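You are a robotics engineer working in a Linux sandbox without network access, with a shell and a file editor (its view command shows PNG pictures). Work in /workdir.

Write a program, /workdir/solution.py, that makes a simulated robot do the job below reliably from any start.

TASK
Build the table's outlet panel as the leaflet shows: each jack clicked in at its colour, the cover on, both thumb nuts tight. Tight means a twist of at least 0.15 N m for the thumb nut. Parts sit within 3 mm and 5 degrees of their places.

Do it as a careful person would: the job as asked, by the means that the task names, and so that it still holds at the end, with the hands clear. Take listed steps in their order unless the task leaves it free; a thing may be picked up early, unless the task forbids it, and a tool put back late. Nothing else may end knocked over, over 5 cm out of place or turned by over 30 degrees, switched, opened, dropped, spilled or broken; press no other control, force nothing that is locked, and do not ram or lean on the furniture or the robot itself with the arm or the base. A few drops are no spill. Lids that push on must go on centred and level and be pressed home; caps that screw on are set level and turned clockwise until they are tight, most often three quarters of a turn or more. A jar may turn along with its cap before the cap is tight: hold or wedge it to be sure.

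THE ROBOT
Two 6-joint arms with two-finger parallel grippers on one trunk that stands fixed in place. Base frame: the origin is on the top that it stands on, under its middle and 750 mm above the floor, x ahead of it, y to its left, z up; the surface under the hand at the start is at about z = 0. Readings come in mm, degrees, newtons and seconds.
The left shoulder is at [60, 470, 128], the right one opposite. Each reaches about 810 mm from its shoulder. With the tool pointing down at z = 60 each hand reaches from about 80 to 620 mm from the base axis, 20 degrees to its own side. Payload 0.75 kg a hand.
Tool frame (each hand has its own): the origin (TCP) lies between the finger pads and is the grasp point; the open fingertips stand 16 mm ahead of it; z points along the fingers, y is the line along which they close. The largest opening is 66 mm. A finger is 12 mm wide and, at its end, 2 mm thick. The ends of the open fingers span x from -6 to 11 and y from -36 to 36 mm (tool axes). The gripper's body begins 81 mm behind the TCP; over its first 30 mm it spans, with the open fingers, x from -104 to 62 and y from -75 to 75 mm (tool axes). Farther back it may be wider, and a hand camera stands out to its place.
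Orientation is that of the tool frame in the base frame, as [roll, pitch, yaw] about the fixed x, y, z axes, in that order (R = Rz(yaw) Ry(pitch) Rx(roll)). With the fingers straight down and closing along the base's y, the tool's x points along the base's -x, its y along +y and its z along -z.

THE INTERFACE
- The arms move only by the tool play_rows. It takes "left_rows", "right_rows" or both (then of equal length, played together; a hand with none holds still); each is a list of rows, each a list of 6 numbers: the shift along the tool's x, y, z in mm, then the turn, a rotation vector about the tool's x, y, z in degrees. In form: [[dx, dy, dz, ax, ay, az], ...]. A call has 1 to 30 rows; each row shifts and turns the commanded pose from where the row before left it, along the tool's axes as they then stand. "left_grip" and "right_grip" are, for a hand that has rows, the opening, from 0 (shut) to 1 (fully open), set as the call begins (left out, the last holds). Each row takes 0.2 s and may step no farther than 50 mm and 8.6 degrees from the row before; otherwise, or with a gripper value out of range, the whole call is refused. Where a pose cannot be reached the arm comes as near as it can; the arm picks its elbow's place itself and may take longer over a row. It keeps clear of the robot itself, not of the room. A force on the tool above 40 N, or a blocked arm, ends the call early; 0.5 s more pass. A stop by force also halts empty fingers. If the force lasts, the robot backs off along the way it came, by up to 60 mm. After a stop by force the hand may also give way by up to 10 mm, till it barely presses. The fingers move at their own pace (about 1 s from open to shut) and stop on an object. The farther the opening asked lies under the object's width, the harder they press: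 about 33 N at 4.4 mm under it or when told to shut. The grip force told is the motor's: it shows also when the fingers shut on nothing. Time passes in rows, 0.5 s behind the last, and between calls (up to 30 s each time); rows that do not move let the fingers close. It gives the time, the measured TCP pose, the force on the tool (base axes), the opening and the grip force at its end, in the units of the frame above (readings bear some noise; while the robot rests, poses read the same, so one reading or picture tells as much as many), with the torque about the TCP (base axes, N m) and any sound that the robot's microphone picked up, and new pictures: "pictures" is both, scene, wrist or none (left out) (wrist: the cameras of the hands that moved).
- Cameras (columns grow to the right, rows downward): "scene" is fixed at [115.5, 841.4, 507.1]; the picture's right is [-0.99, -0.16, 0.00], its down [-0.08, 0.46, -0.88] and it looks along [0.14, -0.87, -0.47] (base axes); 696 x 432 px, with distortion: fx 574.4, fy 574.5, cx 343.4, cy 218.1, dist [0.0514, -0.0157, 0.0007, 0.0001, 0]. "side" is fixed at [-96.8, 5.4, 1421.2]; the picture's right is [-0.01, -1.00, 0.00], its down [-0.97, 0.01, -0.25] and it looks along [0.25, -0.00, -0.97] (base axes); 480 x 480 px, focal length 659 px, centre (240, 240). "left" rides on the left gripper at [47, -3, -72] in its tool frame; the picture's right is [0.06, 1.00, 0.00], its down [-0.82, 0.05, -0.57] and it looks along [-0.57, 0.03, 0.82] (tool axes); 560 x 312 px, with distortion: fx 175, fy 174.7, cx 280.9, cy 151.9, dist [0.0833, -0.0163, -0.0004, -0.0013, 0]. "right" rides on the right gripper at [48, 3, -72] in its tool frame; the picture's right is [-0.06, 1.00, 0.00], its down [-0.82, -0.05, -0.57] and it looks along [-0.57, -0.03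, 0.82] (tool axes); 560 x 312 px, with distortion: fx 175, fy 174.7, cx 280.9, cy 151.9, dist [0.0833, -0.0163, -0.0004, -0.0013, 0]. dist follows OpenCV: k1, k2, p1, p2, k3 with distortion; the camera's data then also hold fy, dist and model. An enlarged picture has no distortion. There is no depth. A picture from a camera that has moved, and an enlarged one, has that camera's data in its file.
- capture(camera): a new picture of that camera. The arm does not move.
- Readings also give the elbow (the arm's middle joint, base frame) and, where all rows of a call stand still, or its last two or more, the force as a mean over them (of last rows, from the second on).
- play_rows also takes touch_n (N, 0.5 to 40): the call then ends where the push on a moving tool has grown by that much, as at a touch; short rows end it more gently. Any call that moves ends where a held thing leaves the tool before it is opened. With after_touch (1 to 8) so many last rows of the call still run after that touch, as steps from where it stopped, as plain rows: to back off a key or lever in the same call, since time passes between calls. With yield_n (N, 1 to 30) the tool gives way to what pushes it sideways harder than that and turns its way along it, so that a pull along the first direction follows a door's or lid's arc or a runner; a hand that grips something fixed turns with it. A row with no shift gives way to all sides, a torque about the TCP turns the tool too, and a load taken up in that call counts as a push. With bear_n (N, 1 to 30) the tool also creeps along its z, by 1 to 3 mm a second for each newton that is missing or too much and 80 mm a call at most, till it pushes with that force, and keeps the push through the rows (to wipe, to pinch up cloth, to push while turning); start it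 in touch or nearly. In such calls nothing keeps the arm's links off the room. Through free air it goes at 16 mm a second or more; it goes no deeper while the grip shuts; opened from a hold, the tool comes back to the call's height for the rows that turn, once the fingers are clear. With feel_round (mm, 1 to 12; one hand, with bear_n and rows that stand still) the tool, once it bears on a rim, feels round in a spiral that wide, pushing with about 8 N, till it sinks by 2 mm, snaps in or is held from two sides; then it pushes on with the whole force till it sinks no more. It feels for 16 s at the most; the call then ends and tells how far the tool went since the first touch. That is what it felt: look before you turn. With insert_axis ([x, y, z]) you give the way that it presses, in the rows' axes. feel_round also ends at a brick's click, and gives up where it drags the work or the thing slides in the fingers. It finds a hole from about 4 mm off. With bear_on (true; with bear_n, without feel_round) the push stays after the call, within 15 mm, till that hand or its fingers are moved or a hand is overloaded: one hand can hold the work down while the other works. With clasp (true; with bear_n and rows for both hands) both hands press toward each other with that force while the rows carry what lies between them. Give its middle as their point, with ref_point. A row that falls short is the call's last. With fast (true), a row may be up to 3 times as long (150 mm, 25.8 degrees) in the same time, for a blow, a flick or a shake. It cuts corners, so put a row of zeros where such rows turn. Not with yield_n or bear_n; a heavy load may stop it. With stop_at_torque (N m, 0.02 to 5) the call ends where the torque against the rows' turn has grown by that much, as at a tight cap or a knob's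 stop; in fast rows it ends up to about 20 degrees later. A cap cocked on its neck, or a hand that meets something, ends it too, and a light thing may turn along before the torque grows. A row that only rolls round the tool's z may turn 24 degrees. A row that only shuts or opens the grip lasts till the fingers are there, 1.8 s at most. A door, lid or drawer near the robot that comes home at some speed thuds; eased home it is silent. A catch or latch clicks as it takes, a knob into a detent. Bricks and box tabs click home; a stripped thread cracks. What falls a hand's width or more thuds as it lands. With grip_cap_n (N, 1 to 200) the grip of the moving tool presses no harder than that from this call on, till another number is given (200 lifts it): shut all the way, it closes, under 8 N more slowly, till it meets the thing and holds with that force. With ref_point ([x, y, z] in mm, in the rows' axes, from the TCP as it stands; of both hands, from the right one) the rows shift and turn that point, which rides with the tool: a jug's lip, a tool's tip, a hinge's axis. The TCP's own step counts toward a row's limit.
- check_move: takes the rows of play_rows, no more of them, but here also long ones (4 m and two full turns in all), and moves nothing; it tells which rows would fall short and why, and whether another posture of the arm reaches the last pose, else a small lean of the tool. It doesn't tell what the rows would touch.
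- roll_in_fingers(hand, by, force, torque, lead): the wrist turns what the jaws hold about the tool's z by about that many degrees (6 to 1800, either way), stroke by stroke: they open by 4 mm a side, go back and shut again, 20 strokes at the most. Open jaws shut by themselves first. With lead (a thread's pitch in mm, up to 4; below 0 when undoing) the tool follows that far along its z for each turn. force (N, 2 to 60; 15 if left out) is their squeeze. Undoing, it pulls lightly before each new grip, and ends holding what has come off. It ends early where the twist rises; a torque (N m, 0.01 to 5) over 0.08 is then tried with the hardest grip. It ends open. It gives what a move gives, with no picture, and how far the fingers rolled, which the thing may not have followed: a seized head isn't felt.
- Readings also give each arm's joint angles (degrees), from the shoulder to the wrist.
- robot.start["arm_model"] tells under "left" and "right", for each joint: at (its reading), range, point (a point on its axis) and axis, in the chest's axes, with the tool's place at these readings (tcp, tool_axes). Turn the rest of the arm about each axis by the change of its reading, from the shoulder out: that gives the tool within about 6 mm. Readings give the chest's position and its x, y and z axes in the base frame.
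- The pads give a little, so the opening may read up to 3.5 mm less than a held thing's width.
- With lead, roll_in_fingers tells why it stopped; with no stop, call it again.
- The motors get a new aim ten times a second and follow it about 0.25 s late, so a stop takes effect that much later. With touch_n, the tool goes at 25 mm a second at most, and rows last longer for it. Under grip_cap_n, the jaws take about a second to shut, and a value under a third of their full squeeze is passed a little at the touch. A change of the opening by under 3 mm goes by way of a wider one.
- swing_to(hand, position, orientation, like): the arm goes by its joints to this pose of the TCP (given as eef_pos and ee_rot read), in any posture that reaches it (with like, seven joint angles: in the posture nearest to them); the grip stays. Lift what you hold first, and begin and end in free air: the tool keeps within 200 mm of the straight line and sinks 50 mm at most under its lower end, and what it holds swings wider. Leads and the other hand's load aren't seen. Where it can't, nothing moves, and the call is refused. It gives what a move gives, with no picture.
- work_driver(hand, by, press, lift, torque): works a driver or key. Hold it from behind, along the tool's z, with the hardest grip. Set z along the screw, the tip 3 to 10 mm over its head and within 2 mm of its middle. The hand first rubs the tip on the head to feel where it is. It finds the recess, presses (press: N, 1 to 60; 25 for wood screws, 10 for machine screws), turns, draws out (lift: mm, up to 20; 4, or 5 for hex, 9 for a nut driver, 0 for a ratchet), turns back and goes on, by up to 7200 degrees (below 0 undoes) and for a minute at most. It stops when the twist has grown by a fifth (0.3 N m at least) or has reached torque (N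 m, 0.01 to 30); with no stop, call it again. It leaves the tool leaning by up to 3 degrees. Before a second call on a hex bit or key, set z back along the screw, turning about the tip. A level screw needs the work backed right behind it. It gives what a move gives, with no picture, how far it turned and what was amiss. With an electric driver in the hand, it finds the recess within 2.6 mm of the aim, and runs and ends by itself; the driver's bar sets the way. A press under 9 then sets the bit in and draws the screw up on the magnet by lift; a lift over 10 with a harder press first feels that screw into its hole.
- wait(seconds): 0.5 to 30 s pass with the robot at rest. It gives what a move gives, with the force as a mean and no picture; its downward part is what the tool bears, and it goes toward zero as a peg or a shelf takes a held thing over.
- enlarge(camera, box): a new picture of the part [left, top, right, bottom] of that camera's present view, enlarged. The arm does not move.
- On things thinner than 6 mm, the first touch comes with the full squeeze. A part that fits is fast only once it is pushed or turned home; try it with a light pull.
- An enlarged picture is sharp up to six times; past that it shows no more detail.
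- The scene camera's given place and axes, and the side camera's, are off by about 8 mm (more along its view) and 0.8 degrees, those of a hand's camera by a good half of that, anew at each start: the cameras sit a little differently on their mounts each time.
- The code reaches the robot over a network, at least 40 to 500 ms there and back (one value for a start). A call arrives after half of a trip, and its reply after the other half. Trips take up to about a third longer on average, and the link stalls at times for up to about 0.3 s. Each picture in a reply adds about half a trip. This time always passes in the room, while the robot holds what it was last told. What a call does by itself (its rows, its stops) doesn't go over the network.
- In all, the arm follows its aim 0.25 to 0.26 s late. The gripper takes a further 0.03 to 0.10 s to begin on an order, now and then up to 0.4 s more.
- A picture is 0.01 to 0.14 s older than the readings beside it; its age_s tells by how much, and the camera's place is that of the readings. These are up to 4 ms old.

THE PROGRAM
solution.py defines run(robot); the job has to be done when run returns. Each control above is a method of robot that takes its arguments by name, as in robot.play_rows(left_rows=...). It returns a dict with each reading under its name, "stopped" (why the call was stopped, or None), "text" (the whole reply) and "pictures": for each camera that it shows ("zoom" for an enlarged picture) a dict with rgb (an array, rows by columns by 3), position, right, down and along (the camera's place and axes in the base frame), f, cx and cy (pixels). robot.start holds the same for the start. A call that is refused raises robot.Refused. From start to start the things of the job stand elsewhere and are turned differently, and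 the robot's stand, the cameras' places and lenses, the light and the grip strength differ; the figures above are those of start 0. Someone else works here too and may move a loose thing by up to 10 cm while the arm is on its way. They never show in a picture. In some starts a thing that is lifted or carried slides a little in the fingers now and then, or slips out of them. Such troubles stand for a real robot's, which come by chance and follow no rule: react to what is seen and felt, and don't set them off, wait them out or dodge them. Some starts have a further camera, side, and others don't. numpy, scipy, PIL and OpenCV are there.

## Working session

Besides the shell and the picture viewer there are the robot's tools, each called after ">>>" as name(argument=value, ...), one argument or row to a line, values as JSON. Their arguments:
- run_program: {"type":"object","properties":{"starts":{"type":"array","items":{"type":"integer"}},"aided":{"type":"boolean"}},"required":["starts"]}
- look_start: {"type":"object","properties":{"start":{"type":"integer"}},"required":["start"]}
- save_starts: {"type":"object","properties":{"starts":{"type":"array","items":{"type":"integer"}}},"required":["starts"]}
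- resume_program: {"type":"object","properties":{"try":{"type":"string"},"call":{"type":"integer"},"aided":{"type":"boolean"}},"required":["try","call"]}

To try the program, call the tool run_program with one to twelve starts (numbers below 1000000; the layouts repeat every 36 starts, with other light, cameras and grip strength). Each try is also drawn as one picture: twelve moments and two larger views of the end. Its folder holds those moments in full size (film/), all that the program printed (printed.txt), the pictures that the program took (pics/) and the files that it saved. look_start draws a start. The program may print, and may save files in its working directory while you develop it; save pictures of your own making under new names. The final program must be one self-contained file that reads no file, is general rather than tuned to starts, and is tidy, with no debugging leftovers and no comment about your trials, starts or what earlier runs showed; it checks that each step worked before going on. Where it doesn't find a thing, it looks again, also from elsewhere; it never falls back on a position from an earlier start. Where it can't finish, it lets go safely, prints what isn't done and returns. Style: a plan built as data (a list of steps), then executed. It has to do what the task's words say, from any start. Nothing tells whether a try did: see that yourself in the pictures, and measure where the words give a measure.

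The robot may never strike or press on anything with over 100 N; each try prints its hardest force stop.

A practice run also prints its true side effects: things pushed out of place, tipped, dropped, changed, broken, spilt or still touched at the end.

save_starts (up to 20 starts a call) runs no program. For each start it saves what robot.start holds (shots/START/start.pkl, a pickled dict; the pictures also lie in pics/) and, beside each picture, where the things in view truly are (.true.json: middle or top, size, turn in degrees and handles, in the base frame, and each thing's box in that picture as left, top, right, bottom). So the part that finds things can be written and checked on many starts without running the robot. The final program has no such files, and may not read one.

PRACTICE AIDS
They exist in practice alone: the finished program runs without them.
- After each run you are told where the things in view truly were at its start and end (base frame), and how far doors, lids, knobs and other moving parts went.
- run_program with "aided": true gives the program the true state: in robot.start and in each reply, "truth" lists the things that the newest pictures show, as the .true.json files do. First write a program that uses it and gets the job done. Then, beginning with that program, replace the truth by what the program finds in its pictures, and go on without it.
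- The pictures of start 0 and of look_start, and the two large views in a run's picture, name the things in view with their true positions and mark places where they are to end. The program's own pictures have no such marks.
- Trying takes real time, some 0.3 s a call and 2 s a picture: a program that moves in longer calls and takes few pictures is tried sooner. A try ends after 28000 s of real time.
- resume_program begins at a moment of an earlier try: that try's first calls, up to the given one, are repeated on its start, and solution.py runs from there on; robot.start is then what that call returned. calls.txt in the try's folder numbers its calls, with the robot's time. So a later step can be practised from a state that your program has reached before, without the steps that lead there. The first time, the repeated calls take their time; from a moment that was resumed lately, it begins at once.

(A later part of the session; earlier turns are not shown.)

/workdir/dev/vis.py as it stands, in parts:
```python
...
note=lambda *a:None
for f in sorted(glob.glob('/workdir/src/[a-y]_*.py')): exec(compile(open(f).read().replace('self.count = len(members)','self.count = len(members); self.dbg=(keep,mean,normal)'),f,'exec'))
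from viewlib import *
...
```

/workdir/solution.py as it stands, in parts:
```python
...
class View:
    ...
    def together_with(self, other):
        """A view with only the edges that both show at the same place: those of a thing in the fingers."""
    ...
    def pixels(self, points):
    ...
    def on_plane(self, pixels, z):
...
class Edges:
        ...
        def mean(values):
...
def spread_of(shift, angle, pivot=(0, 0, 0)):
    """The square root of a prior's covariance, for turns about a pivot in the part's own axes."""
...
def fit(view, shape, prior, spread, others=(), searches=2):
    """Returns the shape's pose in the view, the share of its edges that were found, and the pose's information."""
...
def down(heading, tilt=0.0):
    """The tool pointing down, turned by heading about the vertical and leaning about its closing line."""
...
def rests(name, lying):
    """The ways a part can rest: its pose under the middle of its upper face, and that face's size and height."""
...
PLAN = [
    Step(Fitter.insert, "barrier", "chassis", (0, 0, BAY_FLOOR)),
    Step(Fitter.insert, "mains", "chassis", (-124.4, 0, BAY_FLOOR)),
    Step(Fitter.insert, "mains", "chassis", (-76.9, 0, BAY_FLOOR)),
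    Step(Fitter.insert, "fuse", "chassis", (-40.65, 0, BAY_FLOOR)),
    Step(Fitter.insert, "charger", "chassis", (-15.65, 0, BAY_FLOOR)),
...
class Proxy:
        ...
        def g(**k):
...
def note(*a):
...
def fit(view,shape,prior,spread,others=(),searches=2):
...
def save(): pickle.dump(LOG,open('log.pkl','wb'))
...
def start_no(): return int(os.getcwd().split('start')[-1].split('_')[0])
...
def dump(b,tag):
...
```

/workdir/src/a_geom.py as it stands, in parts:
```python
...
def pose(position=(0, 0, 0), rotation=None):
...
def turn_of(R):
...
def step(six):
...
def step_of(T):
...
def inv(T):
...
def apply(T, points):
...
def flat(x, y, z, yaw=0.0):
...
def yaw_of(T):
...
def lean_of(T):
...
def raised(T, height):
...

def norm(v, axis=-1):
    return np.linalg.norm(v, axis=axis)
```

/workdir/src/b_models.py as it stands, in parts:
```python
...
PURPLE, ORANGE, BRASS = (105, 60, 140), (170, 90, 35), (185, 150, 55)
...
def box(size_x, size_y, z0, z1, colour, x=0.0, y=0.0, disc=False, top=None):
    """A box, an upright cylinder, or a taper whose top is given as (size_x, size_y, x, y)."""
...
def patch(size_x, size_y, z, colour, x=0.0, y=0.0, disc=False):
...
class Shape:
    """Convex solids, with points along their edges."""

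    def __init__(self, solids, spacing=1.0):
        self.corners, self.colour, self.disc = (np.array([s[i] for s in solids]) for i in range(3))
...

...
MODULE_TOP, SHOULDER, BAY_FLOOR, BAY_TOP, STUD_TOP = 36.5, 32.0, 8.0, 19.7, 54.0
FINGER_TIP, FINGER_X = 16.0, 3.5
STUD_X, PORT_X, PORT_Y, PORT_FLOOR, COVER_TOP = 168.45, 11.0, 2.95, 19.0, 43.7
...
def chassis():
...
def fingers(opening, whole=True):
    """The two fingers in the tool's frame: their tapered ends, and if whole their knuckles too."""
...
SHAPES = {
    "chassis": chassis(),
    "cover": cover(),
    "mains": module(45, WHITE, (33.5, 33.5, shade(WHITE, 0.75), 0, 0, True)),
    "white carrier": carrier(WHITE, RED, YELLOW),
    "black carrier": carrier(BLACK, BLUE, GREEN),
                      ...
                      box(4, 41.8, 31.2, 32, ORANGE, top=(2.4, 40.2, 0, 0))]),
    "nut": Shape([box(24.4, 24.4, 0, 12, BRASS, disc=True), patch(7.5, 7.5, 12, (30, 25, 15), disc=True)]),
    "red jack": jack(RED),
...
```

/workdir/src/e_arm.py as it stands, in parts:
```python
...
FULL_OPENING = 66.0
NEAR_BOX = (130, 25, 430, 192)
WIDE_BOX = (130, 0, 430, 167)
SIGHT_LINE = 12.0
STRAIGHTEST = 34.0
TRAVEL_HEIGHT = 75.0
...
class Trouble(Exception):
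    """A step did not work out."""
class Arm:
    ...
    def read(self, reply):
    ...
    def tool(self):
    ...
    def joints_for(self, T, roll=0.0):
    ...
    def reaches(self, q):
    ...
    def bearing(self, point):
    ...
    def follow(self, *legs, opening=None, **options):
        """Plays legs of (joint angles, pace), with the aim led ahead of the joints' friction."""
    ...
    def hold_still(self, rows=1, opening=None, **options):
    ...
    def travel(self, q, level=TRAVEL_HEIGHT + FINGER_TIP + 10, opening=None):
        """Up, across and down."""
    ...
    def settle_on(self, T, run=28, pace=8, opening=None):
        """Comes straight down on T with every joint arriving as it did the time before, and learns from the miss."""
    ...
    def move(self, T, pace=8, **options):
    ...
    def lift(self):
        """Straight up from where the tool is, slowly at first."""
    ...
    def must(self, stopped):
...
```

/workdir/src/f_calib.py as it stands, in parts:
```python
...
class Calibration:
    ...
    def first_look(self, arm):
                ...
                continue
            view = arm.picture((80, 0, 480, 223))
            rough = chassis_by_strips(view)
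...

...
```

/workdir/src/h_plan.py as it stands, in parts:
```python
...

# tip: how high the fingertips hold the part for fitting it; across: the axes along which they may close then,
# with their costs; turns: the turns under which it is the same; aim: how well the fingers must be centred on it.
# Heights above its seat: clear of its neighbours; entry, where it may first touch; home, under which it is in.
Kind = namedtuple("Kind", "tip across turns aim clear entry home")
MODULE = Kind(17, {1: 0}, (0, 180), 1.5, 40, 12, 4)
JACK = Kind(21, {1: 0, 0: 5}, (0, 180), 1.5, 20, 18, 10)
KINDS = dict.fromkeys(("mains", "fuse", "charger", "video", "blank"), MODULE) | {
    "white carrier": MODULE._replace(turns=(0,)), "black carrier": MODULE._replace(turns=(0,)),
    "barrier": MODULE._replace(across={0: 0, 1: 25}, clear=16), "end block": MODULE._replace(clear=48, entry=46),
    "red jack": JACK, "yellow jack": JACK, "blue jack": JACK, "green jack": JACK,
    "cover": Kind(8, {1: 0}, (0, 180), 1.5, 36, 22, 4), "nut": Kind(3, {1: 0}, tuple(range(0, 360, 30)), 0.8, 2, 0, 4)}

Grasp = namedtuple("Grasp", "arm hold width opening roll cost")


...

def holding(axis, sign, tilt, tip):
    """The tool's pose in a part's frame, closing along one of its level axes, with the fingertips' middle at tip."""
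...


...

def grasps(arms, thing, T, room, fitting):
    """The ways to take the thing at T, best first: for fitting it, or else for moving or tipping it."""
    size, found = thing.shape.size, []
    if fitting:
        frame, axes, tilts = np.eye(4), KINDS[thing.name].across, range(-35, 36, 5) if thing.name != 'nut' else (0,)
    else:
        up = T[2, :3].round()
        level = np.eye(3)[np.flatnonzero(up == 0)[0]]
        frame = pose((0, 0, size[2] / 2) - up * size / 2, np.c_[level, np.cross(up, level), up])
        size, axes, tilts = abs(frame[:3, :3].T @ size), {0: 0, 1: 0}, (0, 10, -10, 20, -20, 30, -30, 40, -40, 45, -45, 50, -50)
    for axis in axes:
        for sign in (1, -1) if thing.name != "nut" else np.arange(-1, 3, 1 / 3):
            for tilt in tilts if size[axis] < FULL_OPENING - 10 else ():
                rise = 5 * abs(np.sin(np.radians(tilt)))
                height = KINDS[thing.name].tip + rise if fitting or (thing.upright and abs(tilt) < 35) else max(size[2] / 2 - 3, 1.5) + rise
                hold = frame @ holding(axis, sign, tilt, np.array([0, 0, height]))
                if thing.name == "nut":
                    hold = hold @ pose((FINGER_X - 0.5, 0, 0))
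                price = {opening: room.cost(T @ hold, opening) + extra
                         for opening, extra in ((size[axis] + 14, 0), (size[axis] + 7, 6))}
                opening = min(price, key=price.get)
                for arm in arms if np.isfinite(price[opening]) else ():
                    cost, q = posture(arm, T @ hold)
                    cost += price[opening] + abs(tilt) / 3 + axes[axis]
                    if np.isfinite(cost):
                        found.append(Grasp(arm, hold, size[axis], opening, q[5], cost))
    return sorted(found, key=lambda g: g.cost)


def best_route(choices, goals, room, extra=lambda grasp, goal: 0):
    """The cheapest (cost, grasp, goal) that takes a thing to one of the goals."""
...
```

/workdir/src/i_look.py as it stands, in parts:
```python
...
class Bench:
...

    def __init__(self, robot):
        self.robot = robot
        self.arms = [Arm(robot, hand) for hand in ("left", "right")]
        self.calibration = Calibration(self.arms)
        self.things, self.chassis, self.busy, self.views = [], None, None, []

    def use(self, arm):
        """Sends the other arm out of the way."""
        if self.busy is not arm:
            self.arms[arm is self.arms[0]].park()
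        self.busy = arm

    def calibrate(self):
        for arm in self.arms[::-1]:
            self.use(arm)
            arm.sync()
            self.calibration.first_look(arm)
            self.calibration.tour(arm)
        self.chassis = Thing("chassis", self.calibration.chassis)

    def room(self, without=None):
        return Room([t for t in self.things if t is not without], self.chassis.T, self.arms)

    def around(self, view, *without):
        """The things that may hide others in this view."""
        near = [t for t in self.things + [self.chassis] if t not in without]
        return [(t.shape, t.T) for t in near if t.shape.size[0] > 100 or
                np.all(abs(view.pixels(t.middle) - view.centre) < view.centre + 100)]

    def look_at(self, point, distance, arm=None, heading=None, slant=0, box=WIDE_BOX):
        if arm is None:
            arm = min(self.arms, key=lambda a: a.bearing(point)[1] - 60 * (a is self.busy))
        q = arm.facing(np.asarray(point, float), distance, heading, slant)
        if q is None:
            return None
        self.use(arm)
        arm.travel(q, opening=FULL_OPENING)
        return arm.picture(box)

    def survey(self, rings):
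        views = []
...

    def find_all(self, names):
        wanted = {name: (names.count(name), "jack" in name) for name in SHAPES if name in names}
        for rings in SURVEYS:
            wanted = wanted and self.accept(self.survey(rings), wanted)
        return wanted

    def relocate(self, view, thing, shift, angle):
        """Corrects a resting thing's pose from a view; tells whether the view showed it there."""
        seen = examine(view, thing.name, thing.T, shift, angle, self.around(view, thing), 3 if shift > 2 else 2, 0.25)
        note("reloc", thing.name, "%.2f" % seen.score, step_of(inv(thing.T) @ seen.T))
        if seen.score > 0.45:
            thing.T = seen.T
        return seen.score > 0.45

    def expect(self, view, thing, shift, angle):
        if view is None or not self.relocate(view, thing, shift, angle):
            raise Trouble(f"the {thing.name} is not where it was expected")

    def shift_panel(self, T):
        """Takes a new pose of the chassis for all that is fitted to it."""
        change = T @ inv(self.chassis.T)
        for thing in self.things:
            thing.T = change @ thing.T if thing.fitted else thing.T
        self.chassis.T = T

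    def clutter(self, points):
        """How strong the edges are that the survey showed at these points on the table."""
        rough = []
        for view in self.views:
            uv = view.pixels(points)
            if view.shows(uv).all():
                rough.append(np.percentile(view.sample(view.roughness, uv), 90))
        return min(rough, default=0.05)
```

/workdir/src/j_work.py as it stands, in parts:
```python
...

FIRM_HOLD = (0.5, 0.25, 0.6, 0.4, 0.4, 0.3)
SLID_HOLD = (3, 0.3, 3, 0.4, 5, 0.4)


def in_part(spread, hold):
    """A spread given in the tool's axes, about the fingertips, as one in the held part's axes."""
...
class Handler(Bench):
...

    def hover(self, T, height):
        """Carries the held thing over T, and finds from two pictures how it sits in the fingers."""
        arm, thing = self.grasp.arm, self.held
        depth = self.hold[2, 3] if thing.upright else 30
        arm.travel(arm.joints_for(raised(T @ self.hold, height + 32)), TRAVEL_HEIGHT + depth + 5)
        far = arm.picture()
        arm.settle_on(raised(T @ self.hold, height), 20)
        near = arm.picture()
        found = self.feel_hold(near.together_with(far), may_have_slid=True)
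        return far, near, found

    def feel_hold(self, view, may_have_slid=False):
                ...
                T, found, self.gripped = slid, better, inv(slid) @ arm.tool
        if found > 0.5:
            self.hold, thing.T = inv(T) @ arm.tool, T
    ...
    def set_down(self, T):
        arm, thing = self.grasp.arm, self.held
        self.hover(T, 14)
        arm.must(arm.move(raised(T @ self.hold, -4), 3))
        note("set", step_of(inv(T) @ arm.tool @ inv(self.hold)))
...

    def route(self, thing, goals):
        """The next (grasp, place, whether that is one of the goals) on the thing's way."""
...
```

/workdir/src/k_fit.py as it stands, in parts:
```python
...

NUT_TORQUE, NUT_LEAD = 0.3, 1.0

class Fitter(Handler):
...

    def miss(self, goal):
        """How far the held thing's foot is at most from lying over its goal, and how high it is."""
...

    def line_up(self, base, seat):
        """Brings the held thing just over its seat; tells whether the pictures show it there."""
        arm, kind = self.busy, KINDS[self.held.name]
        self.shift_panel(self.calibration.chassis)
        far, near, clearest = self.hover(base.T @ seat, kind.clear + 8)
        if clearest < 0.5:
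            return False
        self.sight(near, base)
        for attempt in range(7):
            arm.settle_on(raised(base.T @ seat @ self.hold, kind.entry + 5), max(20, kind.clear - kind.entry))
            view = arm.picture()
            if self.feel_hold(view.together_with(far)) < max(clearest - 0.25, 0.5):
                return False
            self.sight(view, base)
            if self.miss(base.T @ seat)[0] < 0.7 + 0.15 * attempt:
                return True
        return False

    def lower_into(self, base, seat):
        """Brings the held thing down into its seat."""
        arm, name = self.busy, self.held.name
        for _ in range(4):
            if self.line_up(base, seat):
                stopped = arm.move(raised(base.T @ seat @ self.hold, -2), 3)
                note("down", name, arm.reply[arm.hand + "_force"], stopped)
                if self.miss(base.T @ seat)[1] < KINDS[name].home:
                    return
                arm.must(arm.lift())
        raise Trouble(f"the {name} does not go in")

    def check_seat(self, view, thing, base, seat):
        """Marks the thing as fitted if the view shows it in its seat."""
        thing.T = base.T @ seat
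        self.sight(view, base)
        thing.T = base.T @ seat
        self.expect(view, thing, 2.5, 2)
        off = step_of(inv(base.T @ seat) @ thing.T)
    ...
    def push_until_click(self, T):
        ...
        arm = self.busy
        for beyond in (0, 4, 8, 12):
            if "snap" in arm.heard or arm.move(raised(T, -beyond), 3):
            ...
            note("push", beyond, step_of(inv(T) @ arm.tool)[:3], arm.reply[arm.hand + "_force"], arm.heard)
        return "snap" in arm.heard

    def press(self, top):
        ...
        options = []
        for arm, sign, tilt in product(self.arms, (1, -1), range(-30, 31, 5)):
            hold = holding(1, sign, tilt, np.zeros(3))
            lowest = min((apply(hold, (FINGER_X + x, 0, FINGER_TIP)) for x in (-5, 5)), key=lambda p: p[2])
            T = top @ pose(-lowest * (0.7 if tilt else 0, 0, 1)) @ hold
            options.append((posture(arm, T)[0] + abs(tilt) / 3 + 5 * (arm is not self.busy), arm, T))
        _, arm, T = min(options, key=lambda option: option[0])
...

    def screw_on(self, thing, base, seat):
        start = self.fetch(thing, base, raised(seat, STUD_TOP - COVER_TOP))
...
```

View /tmp/a.png

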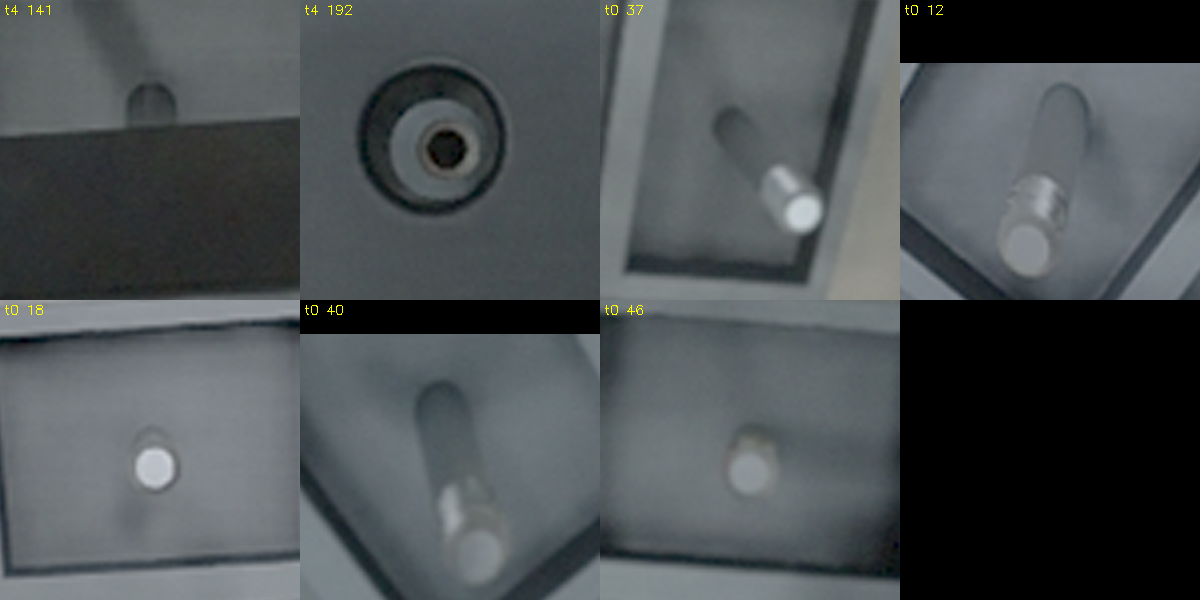

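```bash
cd /workdir
python3 - <<'E'
def sub(f,a,b,n=1):
    f='/workdir/src/'+f; s=open(f).read(); assert s.count(a)>=1,(f,a); open(f,'w').write(s.replace(a,b) if n==0 else s.replace(a,b,n))
def between(f,a,b):
    s=open('/workdir/src/'+f).read(); i=s.index(a); return s[i:s.index(b,i)] if b else s[i:]
sub('b_models.py','box(24.4, 24.4, 0, 12, BRASS, disc=True), patch(7.5, 7.5, 12,','box(24.6, 24.6, 0, 12.4, BRASS, disc=True), patch(7.5, 7.5, 12.4,')
sub('h_plan.py',between('h_plan.py','# tip: how high','Grasp = '),'''# tip: how high the fingertips hold the part for fitting it; across: the axes along which they may close then,
# with their costs; turns: the turns under which it is the same; slide: how it may shift and turn in the fingers.
# Heights above its seat: clear of its neighbours; entries, where it must be lined up; home, under which it is in.
Kind = namedtuple("Kind", "tip across turns slide clear entries home")
MODULE = Kind(17, {1: 0}, (0, 180), (3, 0.3, 3, 0.4, 5, 0.4), 40, (12,), 4)
JACK = MODULE._replace(tip=21.5, across={1: 0, 0: 5}, clear=20, entries=(18,), home=10)
KINDS = dict.fromkeys(("mains", "fuse", "charger", "video", "blank"), MODULE) | {
    "white carrier": MODULE._replace(turns=(0,)), "black carrier": MODULE._replace(turns=(0,)),
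    "barrier": MODULE._replace(across={0: 0, 1: 25}, clear=16), "end block": MODULE._replace(clear=48, entries=(46, 12)),
    "red jack": JACK, "yellow jack": JACK, "blue jack": JACK, "green jack": JACK,
    "cover": Kind(8, {1: 0}, (0, 180), (3, 0.3, 1, 0.3, 2, 0.4), 36, (22,), 4),
    "nut": Kind(1.5, {1: 0}, (0, 120, 240), (2.5, 0.3, 0.1, 0.2, 0.2, 0.2), 5, (3,), 3)}

''')
sub('h_plan.py',between('h_plan.py','def grasps(','def best_route'),'''def grasps(arms, thing, T, room, fitting):
    """The ways to take the thing at T, best first: for fitting it, or else for moving or tipping it."""
    size, kind, found = thing.shape.size, KINDS[thing.name], []
    frame, axes, tilts, headings = np.eye(4), kind.across, range(-35, 36, 5), (0, 180)
    if not fitting:
        up = np.sign(T[2, :3]) * (abs(T[2, :3]) == abs(T[2, :3]).max())
        level = np.eye(3)[np.flatnonzero(up == 0)[0]]
        frame = pose((0, 0, size[2] / 2) - up * size / 2, np.c_[level, np.cross(up, level), up])
        size, axes = abs(frame[:3, :3].T @ size), {0: 0, 1: 0}
        tilts = (0, 10, -10, 20, -20, 30, -30, 40, -40, 45, -45, 50, -50)
    if thing.name == "nut" and fitting:
        tilts, headings = (0,), range(0, 360, 30)
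    for axis, heading, tilt in product(axes, headings, tilts):
        if size[axis] > FULL_OPENING - 10:
            continue
        height = kind.tip if lean_of(T) < 30 and abs(tilt) < 40 else max(size[2] / 2 - 3, 1.5)
        hold = frame @ holding(heading + 90 * (axis == 0), tilt, (0, 0, height + 5 * abs(np.sin(np.radians(tilt)))))
        if thing.name == "nut" and fitting:
            hold = hold @ pose((FINGER_X, 0, 0))
        price = {size[axis] + play: room.cost(T @ hold, size[axis] + play) + extra for play, extra in ((14, 0), (7, 6))}
        opening = min(price, key=price.get)
        for arm in arms if np.isfinite(price[opening]) else ():
            cost = posture(arm, T @ hold) + price[opening] + abs(tilt) / 3 + axes[axis]
            if np.isfinite(cost):
                found.append(Grasp(arm, hold, size[axis], opening, cost))
    return sorted(found, key=lambda g: g.cost)


''')
sub('h_plan.py','"arm hold width opening roll cost"','"arm hold width opening cost"')
sub('h_plan.py',between('h_plan.py','def holding(','def grasps('),'''def holding(heading, tilt, tip):
    """The tool's pose in a part's frame, with the fingertips' middle at tip."""
    R = down(heading, tilt)
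    return pose(tip - R @ (FINGER_X, 0, FINGER_TIP), R)


def posture(arm, T):
    """The cost of working at this tool pose and coming down on it."""
    low, high = arm.joints_for(T), arm.joints_for(raised(T, 85))
    if not (arm.reaches(low) and arm.reaches(high) and abs(low[5] - high[5]) < 90 and low[4] > 20):
        return np.inf
    return max(0, 58 - low[2]) / 2 + max(0, abs(low[5]) - 150) / 2


''')
sub('h_plan.py',between('h_plan.py','def best_route',None),'''def best_route(choices, goals, room):
    """The cheapest (cost, grasp, goal) that takes a thing to one of the goals."""
    best = (np.inf, None, None)
    for grasp in choices:
        for goal in goals if grasp.cost < best[0] else ():
            cost = grasp.cost + posture(grasp.arm, goal @ grasp.hold)
            if cost < best[0]:
                cost += room.cost(goal @ grasp.hold, grasp.width + 7)
                best = (cost, grasp, goal) if cost < best[0] else best
    return best
''')
sub('i_look.py',between('i_look.py','    def find_all','    def relocate'),'''    def find_all(self, names):
        wanted = {name: (names.count(name), "jack" in name) for name in SHAPES if name in names}
        for rings in SURVEYS:
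            wanted = wanted and self.accept(self.survey(rings), wanted)

    def search(self, name, near=None):
        """Looks for a part in any posture: round a point if one is given, then all over the table."""
        wanted, views = {name: (1, name != "cover")}, []
        for shifts in () if near is None else (((0, 0), (-50, 30)), ((90, 0), (-45, 100), (-45, -100))):
            views += [self.look_at((*(near[:2] + shift), 20), 300, slant=10) for shift in shifts]
            wanted = wanted and self.accept([view for view in views if view], wanted)
            if not wanted:
                return
        for rings in SURVEYS:
            wanted = wanted and self.accept(self.survey(rings), wanted)
        if wanted:
            raise Trouble(f"the {name} was not found")

    def panel(self):
        """The chassis and all that is fitted to it, as one shape."""
        parts = [self.chassis] + [thing for thing in self.things if thing.fitted]
        return Shape([(apply(inv(self.chassis.T) @ thing.T, corners), colour, disc) for thing in parts
                      for corners, colour, disc in zip(thing.shape.corners, thing.shape.colour, thing.shape.disc)], 1.5)

    def find_panel(self):
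        """Looks for the chassis again, as it may have been moved."""
        for shift in ((0, 0), (-60, -60), (-60, 60), (60, 0)):
            view = self.look_at((*(self.chassis.T[:2, 3] + shift), 0), 300, heading=0, box=FAR_BOX)
            for rough in (self.chassis.T, chassis_by_strips(view)) if view else ():
                if rough is not None:
                    T, found, _ = fit(view, self.panel(), rough, spread_of((3, 3, 1), (0.3, 0.3, 1)), searches=3)
                    note("panel", "%.2f" % found, step_of(inv(self.chassis.T) @ T))
                    if found > 0.55:
                        return self.shift_panel(levelled(T))
        raise Trouble("the chassis was not found")

''')
sub('e_arm.py','WIDE_BOX = (130, 0, 430, 167)\n','WIDE_BOX = (130, 0, 430, 167)\nFAR_BOX = (80, 0, 480, 223)\n')
sub('f_calib.py','arm.picture((80, 0, 480, 223))','arm.picture(FAR_BOX)')
sub('a_geom.py','def norm(','''def levelled(T):
    return flat(*T[:2, 3], 0, yaw_of(T))


def norm(''')
sub('j_work.py',between('j_work.py','FIRM_HOLD','def in_part'),'''FIRM_HOLD = (0.5, 0.25, 0.6, 0.4, 0.4, 0.3)
TRAY_FLOOR = 5.0


''')
sub('j_work.py',between('j_work.py','    def __init__','    def hover'),'''    def __init__(self, robot):
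        super().__init__(robot)
        self.held = self.grasp = self.gripped = self.hold = self.taken_from = None
        self.tries, self.dice = 0, np.random.default_rng(0)

    def come_over(self, thing, grasp, height, spread, level=None):
        """Centres the open fingers above the thing; level is the height of what it stands on, where that is known."""
        arm = grasp.arm
        for _ in range(4):
            arm.settle_on(raised(thing.T @ grasp.hold, height), 20, opening=grasp.opening)
            view = arm.picture()
            self.expect(view, thing, *spread)
            if level is not None:
                top = thing.shape.size[2]
                thing.T[:3, 3] = view.on_plane(view.pixels(apply(thing.T, (0, 0, top))), level + top) - top * thing.T[:3, 2]
            miss = inv(raised(thing.T @ grasp.hold, height)) @ arm.tool
            note("over", step_of(miss))
            if norm(miss[:2, 3]) < (1.5 if level is None else 0.7) and norm(turn_of(miss[:3, :3])) < 2:
                break

    def touch_down(self, thing, grasp):
        """The height of what the thing stands on, felt with the open fingers."""
        arm = grasp.arm
        arm.must(arm.move(raised(thing.T @ grasp.hold, -7), 4))
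        level = apply(arm.tool, (FINGER_X, 0, FINGER_TIP))[2]
        note("level", level, thing.T[2, 3], arm.reply[arm.hand + "_force"])
        if level > TRAY_FLOOR + 3.5:
            raise Trouble(f"the fingers met something beside the {thing.name}")
        return level

    def pick(self, thing, grasp):
        arm, top = grasp.arm, corners_of(thing.shape, thing.T)[:, 2].max()
        rough, fine = (4, 3), (1.5, 1)
        if thing.name == "cover":
            end = min((apply(thing.T, (x, 0, 24)) for x in (-150, 150)), key=lambda p: arm.bearing(p)[1])
            self.expect(self.look_at(end, 190, arm), thing, 4, 1)
            rough, fine = (1, 0.5), (0.5, 0.3)
        self.use(arm)
        over = top + 8 - apply(thing.T @ grasp.hold, (FINGER_X, 0, FINGER_TIP))[2]
        arm.travel(arm.joints_for(raised(thing.T @ grasp.hold, over + 43)), opening=grasp.opening + 20)
        self.expect(arm.picture(WIDE_BOX), thing, *rough)
        self.come_over(thing, grasp, over, fine)
        if thing.name == "nut" and thing.upright:
            self.come_over(thing, grasp, over, fine, self.touch_down(thing, grasp))
        arm.must(arm.move(thing.T @ grasp.hold, 5))
        arm.hold_still(1, opening=0)
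        arm.hold_still(2)
        off = step_of(inv(thing.T @ grasp.hold) @ arm.tool)
        note("shut", arm.opening, grasp.width, off)
        if abs(arm.opening + 1 - grasp.width) > 3.5:
            raise Trouble(f"the fingers did not close on the {thing.name}")
        self.held, self.grasp, self.taken_from = thing, grasp, thing.T
        self.gripped = self.hold = grasp.hold @ step(off * (1, 0, 1, 0, 1, 0))
        arm.must(arm.lift())

''')
sub('j_work.py',between('j_work.py','        arm, thing = self.grasp.arm, self.held\n        prior','        if found > 0.5'),'''        arm, thing = self.grasp.arm, self.held
        prior, slide = arm.tool @ inv(self.gripped), KINDS[thing.name].slide
        T, found, _ = fit(view, thing.shape, prior, in_part(np.minimum(FIRM_HOLD, slide), self.gripped), searches=0)
        if may_have_slid:
            slid, better, _ = fit(view, thing.shape, prior, in_part(slide, self.gripped), searches=3)
            note("  wide", "%.2f %.2f" % (found, better), step_of(inv(prior) @ slid))
            if better > found + 0.02:
                T, found, self.gripped = slid, better, inv(slid) @ arm.tool
''')
sub('j_work.py','''        self.hover(T, 14)
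''','''        self.hover(T, 14)
''')
sub('j_work.py',between('j_work.py','    def route',None),'''    def choices(self, thing, room, fitting):
        """The grasps of a resting thing: low ones avoid rims, and after a failure their order is shuffled."""
        found = []
        for grasp in grasps(self.arms, thing, thing.T, room, fitting):
            tips = [(FINGER_X + x, side * (grasp.opening / 2 + y), FINGER_TIP) for x in (-4, 0, 4) for y in (0, 2, 4) for side in (-1, 1)]
            tips = apply(thing.T @ grasp.hold, tips)
            rims = 150 * self.clutter(tips) if tips[:, 2].mean() < TRAY_FLOOR + 6 else 0
            found.append(grasp._replace(cost=grasp.cost + rims + self.dice.uniform(-5, 5) * self.tries))
        return sorted(found, key=lambda grasp: grasp.cost)

    def route(self, thing, goals):
        """The next (grasp, place, whether that is one of the goals) on the thing's way."""
        room, best = self.room(thing), (np.inf, None, None, False)
        if thing.upright:
            best = best_route(self.choices(thing, room, True), goals, room) + (True,)
        if best[0] < 45 or (thing.name == "cover" and best[1]):
            return best[1:]
        choices = self.choices(thing, room, thing.name == "nut" and thing.upright)
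        overturned = lean_of(thing.T) > 135
        ways = [rest for rest, _ in rests(thing.name, True)][1:3] if overturned else [np.eye(4)]
        for _, (x, y) in zip(range(6), self.spots(thing)):
            for yaw, way in product(range(0, 360, 30), ways):
                stop = flat(x, y, 0, yaw) @ way
                cost, grasp, _ = best_route(choices, [stop], room)
                if cost + 15 < best[0]:
                    cost += 15 if overturned else 15 + best_route(grasps(self.arms, thing, stop, room, True), goals, room)[0]
                    best = (cost, grasp, stop, False) if cost < best[0] else best
            if best[0] < 70:
                break
        if best[1] is None:
            raise Trouble(f"there is no way to take the {thing.name}")
        return best[1:]

    def fetch(self, thing, base, seat):
        """Takes the thing up in the way that suits its seat; returns the seat as turned."""
        for _ in range(4):
            self.shift_panel(levelled(self.chassis.T))
            grasp, goal, last = self.route(thing, [base.T @ seat @ flat(0, 0, 0, a) for a in KINDS[thing.name].turns])
            note("ROUTE", thing.name, grasp.arm.hand, round(lean_of(grasp.hold) - 180), grasp.width, round(grasp.cost), last, goal[:2, 3])
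            self.pick(thing, grasp)
            if last:
                return inv(base.T) @ goal
            self.set_down(goal)
        raise Trouble(f"the {thing.name} could not be brought within reach")

    def free_hand(self):
        """Puts down what the working hand still holds, and lifts the hand clear."""
        arm, thing = self.busy, self.held
        arm.hold_still(2)
        arm.lose_aim()
        if thing:
            thing.T = arm.tool @ inv(self.hold)
        if thing and arm.opening > self.grasp.width / 2:
            arm.must(arm.lift())
            room, grasp = self.room(thing), self.grasp._replace(hold=self.hold, cost=0)
            stops = [flat(x, y, 0, yaw) for _, (x, y) in zip(range(4), self.spots(thing)) for yaw in range(0, 360, 45)]
            stop = None if thing.name == "cover" else best_route([grasp], stops, room)[2]
            self.set_down(self.taken_from if stop is None else stop)
        else:
            self.held = None
            arm.hold_still(3, opening=arm.opening + 7)
            arm.must(arm.lift())
''')
sub('k_fit.py',between('k_fit.py','NUT_TORQUE','    def miss'),'''NUT_TORQUE, NUT_SINK, NUT_GRIP, ROLL_RANGE = 0.25, 3.0, 5.5, 155.0
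NUDGES = ((0, 0), (0.6, 0), (-0.6, 0), (0, 0.5), (0, -0.5))


class Fitter(Handler):
    """The actions of the plan. Each takes a thing, the base that it goes on, and its seat in the base's frame."""

    def sight(self, view, base, shift=1.0):
        """Measures where the panel lies in the frame of the arm that took this view."""
        spread = spread_of((shift, shift, 1), (0.25, 0.25, shift / 4), apply(inv(self.chassis.T), self.busy.tool[:3, 3]))
        shape, others = self.chassis.shape, self.around(view, self.chassis)
        if any(thing.name == "cover" and (thing.fitted or thing is self.held) for thing in self.things):
            shape, others = self.panel(), self.around(view, self.chassis, *(t for t in self.things if t.fitted))
        T, found, _ = fit(view, shape, self.chassis.T, spread, others, searches=2 + (shift > 2))
        note("  chassis", "%.2f" % found, step_of(inv(self.chassis.T) @ T))
        if found < 0.4:
            raise Trouble("the chassis is not where it was")
        self.shift_panel(T)
        if base is not self.chassis:
            spread = spread_of((0.6, 0.6, 0.2), (0.2, 0.2, 0.7))
            T, found, _ = fit(view, base.shape, base.T, spread, self.around(view, base), searches=1)
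            note("  base", "%.2f" % found, step_of(inv(base.T) @ T))
            base.T = T if found > 0.4 else base.T

''')
sub('k_fit.py',between('k_fit.py','    def line_up','    def check_seat'),'''    def line_up(self, base, seat):
        """Brings the held thing just over its seat; tells whether the pictures show it there."""
        arm, kind = self.busy, KINDS[self.held.name]
        far, near, clearest = self.hover(base.T @ seat, kind.clear + 8)
        if clearest < 0.5:
            return False
        self.sight(near, base, 2.5)
        for entry in kind.entries:
            for attempt in range(7):
                arm.settle_on(raised(base.T @ seat @ self.hold, entry + 5), max(24, kind.clear - entry))
                view = arm.picture()
                if self.feel_hold(view.together_with(far)) < max(clearest - 0.25, 0.5):
                    return False
                self.sight(view, base)
                if self.miss(base.T @ seat)[0] < (0.65 if entry == kind.entries[-1] else 1.1) + 0.15 * attempt:
                    break
            else:
                return False
        return True

    def lower_into(self, base, seat, is_in=None):
        """Brings the held thing down into its seat; after a miss it aims a little to one side."""
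        arm, name = self.busy, self.held.name
        for nudge in NUDGES:
            aim = seat @ pose(np.r_[(self.hold[:3, :3] @ (*nudge, 0))[:2], 0])
            if self.line_up(base, aim):
                stopped = arm.move(raised(base.T @ aim @ self.hold, -2), 3)
                note("down", name, arm.reply[arm.hand + "_force"], stopped)
                if arm.opening < self.grasp.width / 2:
                    break
                if self.miss(base.T @ seat)[1] < KINDS[name].home and (is_in is None or is_in()):
                    return
                arm.must(arm.lift())
        raise Trouble(f"the {name} does not go in")

''')
sub('k_fit.py','''        self.sight(view, base)
        thing.T = base.T @ seat
''','''        self.sight(view, base, 2.5)
        thing.T = base.T @ seat
''')
sub('k_fit.py',between('k_fit.py','        for beyond in','        return "snap"'),'''        for beyond in (0, 5, 10):
            if "snap" in arm.heard or arm.move(raised(T, -beyond), 3):
                break
            note("push", beyond, step_of(inv(T) @ arm.tool)[:3], arm.reply[arm.hand + "_force"], arm.heard)
''')
sub('k_fit.py','''for arm, sign, tilt in product(self.arms, (1, -1), range(-30, 31, 5)):
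            hold = holding(1, sign, tilt, np.zeros(3))''','''for arm, heading, tilt in product(self.arms, (0, 180), range(-30, 31, 5)):
            hold = holding(heading, tilt, np.zeros(3))''')
sub('k_fit.py','posture(arm, T)[0]','posture(arm, T)')
sub('k_fit.py',between('k_fit.py','    def screw_on',None),'''    def twist(self):
        """Turns the held nut clockwise through the wrist's range; tells whether the torque stopped it."""
        arm = self.busy
        q0 = arm.q[5]
        stopped = arm.follow((np.r_[arm.wish[:5], ROLL_RANGE], 40), stop_at_torque=NUT_TORQUE)
        note("twist", q0, arm.q[5], step_of(inv(self.chassis.T @ flat(np.sign(apply(inv(self.chassis.T), arm.tool[:3, 3])[0]) * STUD_X, 0, COVER_TOP)) @ arm.tool @ pose((0, 0, FINGER_TIP)))[:3], arm.reply[arm.hand + "_force"], arm.reply[arm.hand + "_ft_torque"][2] * 100, stopped)
        return bool(stopped)

    def regrip(self, thing, base, seat):
        """Takes the nut on its stud anew, with the wrist turned back."""
        arm = self.busy
        hold = holding(0, 0, (0, 0, NUT_GRIP)) @ pose((FINGER_X, 0, 0))
        hold = flat(0, 0, 0, arm.joints_for(base.T @ seat @ hold)[5] + ROLL_RANGE) @ hold
        arm.must(arm.follow((arm.joints_for(raised(base.T @ seat @ hold, 50), -ROLL_RANGE), 45), opening=36))
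        for attempt in range(4):
            if arm.rows_played > 60 or not arm.synced:
                arm.sync()
            arm.settle_on(raised(base.T @ seat @ hold, 16), 20)
            view = arm.picture()
            self.sight(view, base, 1 if attempt else 3)
            miss = step_of(inv(raised(base.T @ seat @ hold, 16)) @ arm.tool)
            T, found, _ = fit(view, thing.shape, raised(base.T @ seat, 4), spread_of((0.3, 0.3, 3), 0.3))
            note("regrip", miss[:3], "%.2f" % found, step_of(inv(base.T @ seat) @ T)[:3])
            if found < 0.45:
                raise Trouble("the nut is not on its stud")
            if norm(miss[:2]) < 0.8:
                break
        arm.must(arm.move(base.T @ seat @ hold, 4))
        arm.hold_still(1, opening=0)
        arm.hold_still(1)
        self.held, self.hold = thing, inv(T) @ arm.tool

    def screw_on(self, thing, base, seat):
        start = self.fetch(thing, base, raised(seat, STUD_TOP - COVER_TOP - NUT_SINK))
        arm = self.busy
        start = start @ flat(0, 0, 0, arm.joints_for(base.T @ start @ self.hold)[5] + ROLL_RANGE)

        def takes_thread():
            arm.move(raised(base.T @ start @ self.hold, -5), 3)
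            note("pushed", self.miss(base.T @ start)[1], arm.reply[arm.hand + "_force"])
            self.twist()
            return self.miss(base.T @ start)[1] < 1.2

        self.lower_into(base, start, takes_thread)
        for _ in range(12):
            self.let_go()
            self.regrip(thing, base, seat)
            if self.twist():
                break
        for k in range(8):
            r = arm.read(self.robot.play_rows(**{arm.hand + "_rows": [[0, 0, 0, 0, 0, 2]] * 2}))
            note("more", arm.q[5], r[arm.hand + "_ft_torque"][2] * 100, [(t["centre"][:2], t["yaw"]) for t in r.get("truth", [])[:1]])
        arm.lose_aim()
        self.let_go()
        self.check_seat(arm.picture(), thing, base, seat)

    def loose(self, name):
        """A part of that name that is not fitted yet."""
        for _ in range(2):
            for thing in self.things:
                if thing.name == name and not thing.fitted:
                    return thing
            self.search(name)

    def recover(self, thing):
        """Frees the hand after a trouble, and finds the panel and the thing again."""
        self.free_hand()
        self.find_panel()
        view = self.look_at(thing.middle, 200, slant=15)
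        if not (view and self.relocate(view, thing, 4, 4)):
            self.things.remove(thing)
            self.search(thing.name, thing.middle)

    def carry_out(self, action, part, base, seat):
        base = next(thing for thing in [self.chassis] + self.things if thing.name == base)
        for self.tries in range(5):
            thing = self.loose(part)
            try:
                return action(self, thing, base, flat(*seat))
            except Trouble as trouble:
                print(f"Trying again: {trouble}.")
                note("TROUBLE", trouble)
                self.recover(thing)
        raise Trouble(f"the {part} could not be fitted")
''')
E
cat > dev/e9.py <<'E'
SUB={}
def run(robot):
    robot=Proxy(robot); t0=time.time(); s=start_no()
    b=Fitter(robot)
    try:
        b.calibrate(); b.find_all([p.part for p in PLAN]); dump(b,'cal')
        for i in SUB.get(s,range(18)):
            b.carry_out(*PLAN[i]); dump(b,i)
    except Exception: print(traceback.format_exc()[-300:]); note('FAIL',traceback.format_exc()[-1500:])
    print('t',robot.t,round(time.time()-t0),round(time.process_time()))
    save()
E
echo 'SUB={4:[13,14,15,16,17],16:[13,14,15,16,17],3:[13,14,15,16,17]}' > dev/sub.py; dev/build.sh e9.py sub.py; python3 -m pyflakes solution.py 2>/dev/null | head
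```

```text
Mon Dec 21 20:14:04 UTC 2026
```

>>> run_program(
  starts=[3,4,16],
  aided=true,
)

```text
start 3: the program ran to its end; ended at 1902 s after 862 calls; force stops 0; side effects: none; picture: runs/016_start3/film.png
truly, at the start (base frame, mm): outlet chassis middle [400.0, -70.0, 27.0], turned -90.0 degrees; mains module middle [518.0, 381.0, 18.0], turned 171.0 degrees; jack carrier middle [495.0, 41.0, 18.0], turned 103.0 degrees; video module middle [437.0, 161.0, 23.0], turned 85.0 degrees; jack carrier middle [454.0, 248.0, 23.0], turned 83.0 degrees; fuse module middle [172.0, 110.0, 18.0], turned 104.0 degrees; mains module middle [553.0, 239.0, 18.0], turned -173.0 degrees; blank module middle [272.0, 303.0, 23.0], turned 5.0 degrees; charger module middle [288.0, 229.0, 23.0], turned -93.0 degrees; barrier middle [300.0, 180.0, 21.0], turned -90.0 degrees; end block middle [498.0, -100.0, 16.0], turned -131.0 degrees; end block middle [502.0, -230.0, 16.0], turned 166.0 degrees; outlet cover middle [304.0, -73.0, 12.0], turned -89.0 degrees; data jack middle [104.0, -288.0, 13.0], turned 55.0 degrees; data jack middle [358.0, -319.0, 18.0], turned -84.0 degrees; data jack middle [215.0, -395.0, 13.0], turned -64.0 degrees
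truly, at the end (base frame, mm): outlet chassis middle [404.0, -68.0, 27.0], turned -89.0 degrees; mains module middle [518.0, 381.0, 18.0], turned 171.0 degrees; jack carrier middle [495.0, 41.0, 18.0], turned 103.0 degrees; video module middle [437.0, 161.0, 23.0], turned 85.0 degrees; jack carrier middle [454.0, 248.0, 23.0], turned 83.0 degrees; fuse module middle [172.0, 110.0, 18.0], turned 104.0 degrees; mains module middle [553.0, 239.0, 18.0], turned -173.0 degrees; blank module middle [272.0, 303.0, 23.0], turned 5.0 degrees; charger module middle [288.0, 229.0, 23.0], turned -93.0 degrees; barrier middle [300.0, 180.0, 21.0], turned -90.0 degrees; end block middle [400.0, 100.0, 24.0], turned 91.0 degrees; end block middle [408.0, -235.0, 24.0], turned -89.0 degrees; outlet cover middle [404.0, -68.0, 31.0], turned 91.0 degrees; data jack middle [104.0, -288.0, 13.0], turned 55.0 degrees; data jack middle [358.0, -319.0, 18.0], turned -84.0 degrees; data jack middle [215.0, -395.0, 13.0], turned -64.0 degrees
Trying again: the end block does not go in.
Trying again: the end block is not where it was expected.
Trying again: the end block does not go in.
Trying again: the cover is not in its seat.
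t 1901.6 1800 277

start 4: the program ran to its end; ended at 961 s after 477 calls; force stops 0; side effects: none; picture: runs/016_start4/film.png
truly, at the start (base frame, mm): outlet chassis middle [346.0, -70.0, 27.0], turned -90.0 degrees; mains module middle [506.0, 157.0, 18.0], turned -87.0 degrees; jack carrier middle [391.0, 182.0, 23.0], turned 51.0 degrees; video module middle [468.0, 36.0, 18.0], turned 123.0 degrees; jack carrier middle [419.0, 329.0, 23.0], turned -174.0 degrees; fuse module middle [313.0, 289.0, 23.0], turned -94.0 degrees; mains module middle [92.0, 201.0, 18.0], turned -128.0 degrees; blank module middle [259.0, 218.0, 23.0], turned -79.0 degrees; charger module middle [166.0, 194.0, 18.0], turned 26.0 degrees; barrier middle [250.0, 180.0, 21.0], turned -90.0 degrees; end block middle [504.0, -459.0, 16.0], turned 107.0 degrees; end block middle [402.0, -522.0, 16.0], turned -86.0 degrees; outlet cover middle [186.0, -70.0, 12.0], turned -111.0 degrees; data jack middle [221.0, -428.0, 18.0], turned -165.0 degrees; data jack middle [160.0, -345.0, 13.0], turned -75.0 degrees; data jack middle [271.0, -548.0, 13.0], turned 118.0 degrees
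truly, at the end (base frame, mm): outlet chassis middle [346.0, -70.0, 27.0], turned -90.0 degrees; mains module middle [506.0, 157.0, 18.0], turned -87.0 degrees; jack carrier middle [391.0, 182.0, 23.0], turned 51.0 degrees; video module middle [468.0, 36.0, 18.0], turned 123.0 degrees; jack carrier middle [419.0, 329.0, 23.0], turned -174.0 degrees; fuse module middle [313.0, 289.0, 23.0], turned -94.0 degrees; mains module middle [92.0, 201.0, 18.0], turned -128.0 degrees; blank module middle [259.0, 218.0, 23.0], turned -79.0 degrees; charger module middle [166.0, 194.0, 18.0], turned 26.0 degrees; barrier middle [250.0, 180.0, 21.0], turned -90.0 degrees; end block middle [347.0, -237.0, 24.0], turned -90.0 degrees; end block middle [346.0, 99.0, 24.0], turned -90.0 degrees; outlet cover middle [347.0, -69.0, 31.0], turned 90.0 degrees; data jack middle [221.0, -428.0, 18.0], turned -165.0 degrees; data jack middle [160.0, -345.0, 13.0], turned -75.0 degrees; data jack middle [271.0, -548.0, 13.0], turned 118.0 degrees
Trying again: the nut is not on its stud.
.recover(thing)
    ~~~~~~~~~~~~^^^^^^^
  File "solution.py", line 1637, in recover
    self.search(thing.name, thing.middle)
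    ~~~~~~~~~~~^^^^^^^^^^^^^^^^^^^^^^^^^^
  File "solution.py", line 1202, in search
    raise Trouble(f"the {name} was not found")
<run_path>.Trouble: the nut was not found

t 960.3 966 261

start 16: the program ran to its end; ended at 934 s after 601 calls; force stops 0; side effects: none; picture: runs/016_start16/film.png
truly, at the start (base frame, mm): outlet chassis middle [397.0, -25.0, 27.0], turned -90.0 degrees; mains module middle [181.0, 243.0, 18.0], turned 147.0 degrees; jack carrier middle [421.0, 240.0, 23.0], turned -150.0 degrees; video module middle [521.0, -11.0, 18.0], turned 178.0 degrees; jack carrier middle [408.0, 376.0, 23.0], turned 6.0 degrees; fuse module middle [542.0, 287.0, 18.0], turned 90.0 degrees; mains module middle [486.0, 116.0, 18.0], turned -98.0 degrees; blank module middle [159.0, 336.0, 18.0], turned 155.0 degrees; charger module middle [290.0, 385.0, 23.0], turned 111.0 degrees; barrier middle [300.0, 230.0, 21.0], turned -90.0 degrees; end block middle [231.0, -462.0, 16.0], turned -46.0 degrees; end block middle [482.0, -133.0, 16.0], turned -173.0 degrees; outlet cover middle [227.0, -21.0, 12.0], turned 84.0 degrees; data jack middle [243.0, -346.0, 13.0], turned -104.0 degrees; data jack middle [358.0, -319.0, 18.0], turned -84.0 degrees; data jack middle [157.0, -314.0, 13.0], turned -70.0 degrees
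truly, at the end (base frame, mm): outlet chassis middle [397.0, -25.0, 27.0], turned -90.0 degrees; mains module middle [181.0, 243.0, 18.0], turned 147.0 degrees; jack carrier middle [421.0, 240.0, 23.0], turned -150.0 degrees; video module middle [521.0, -11.0, 18.0], turned 178.0 degrees; jack carrier middle [408.0, 376.0, 23.0], turned 6.0 degrees; fuse module middle [542.0, 287.0, 18.0], turned 90.0 degrees; mains module middle [486.0, 116.0, 18.0], turned -98.0 degrees; blank module middle [159.0, 336.0, 18.0], turned 155.0 degrees; charger module middle [290.0, 385.0, 23.0], turned 111.0 degrees; barrier middle [300.0, 230.0, 21.0], turned -90.0 degrees; end block middle [397.0, 143.0, 24.0], turned -90.0 degrees; end block middle [398.0, -192.0, 24.0], turned 90.0 degrees; outlet cover middle [398.0, -24.0, 31.0], turned -90.0 degrees; data jack middle [243.0, -346.0, 13.0], turned -104.0 degrees; data jack middle [358.0, -319.0, 18.0], turned -84.0 degrees; data jack middle [157.0, -314.0, 13.0], turned -70.0 degrees
Trying again: the end block is not where it was expected.
Trying again: the nut is not on its stud.
.recover(thing)
    ~~~~~~~~~~~~^^^^^^^
  File "solution.py", line 1637, in recover
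    self.search(thing.name, thing.middle)
    ~~~~~~~~~~~^^^^^^^^^^^^^^^^^^^^^^^^^^
  File "solution.py", line 1202, in search
    raise Trouble(f"the {name} was not found")
<run_path>.Trouble: the nut was not found

t 934.2 1051 337
```

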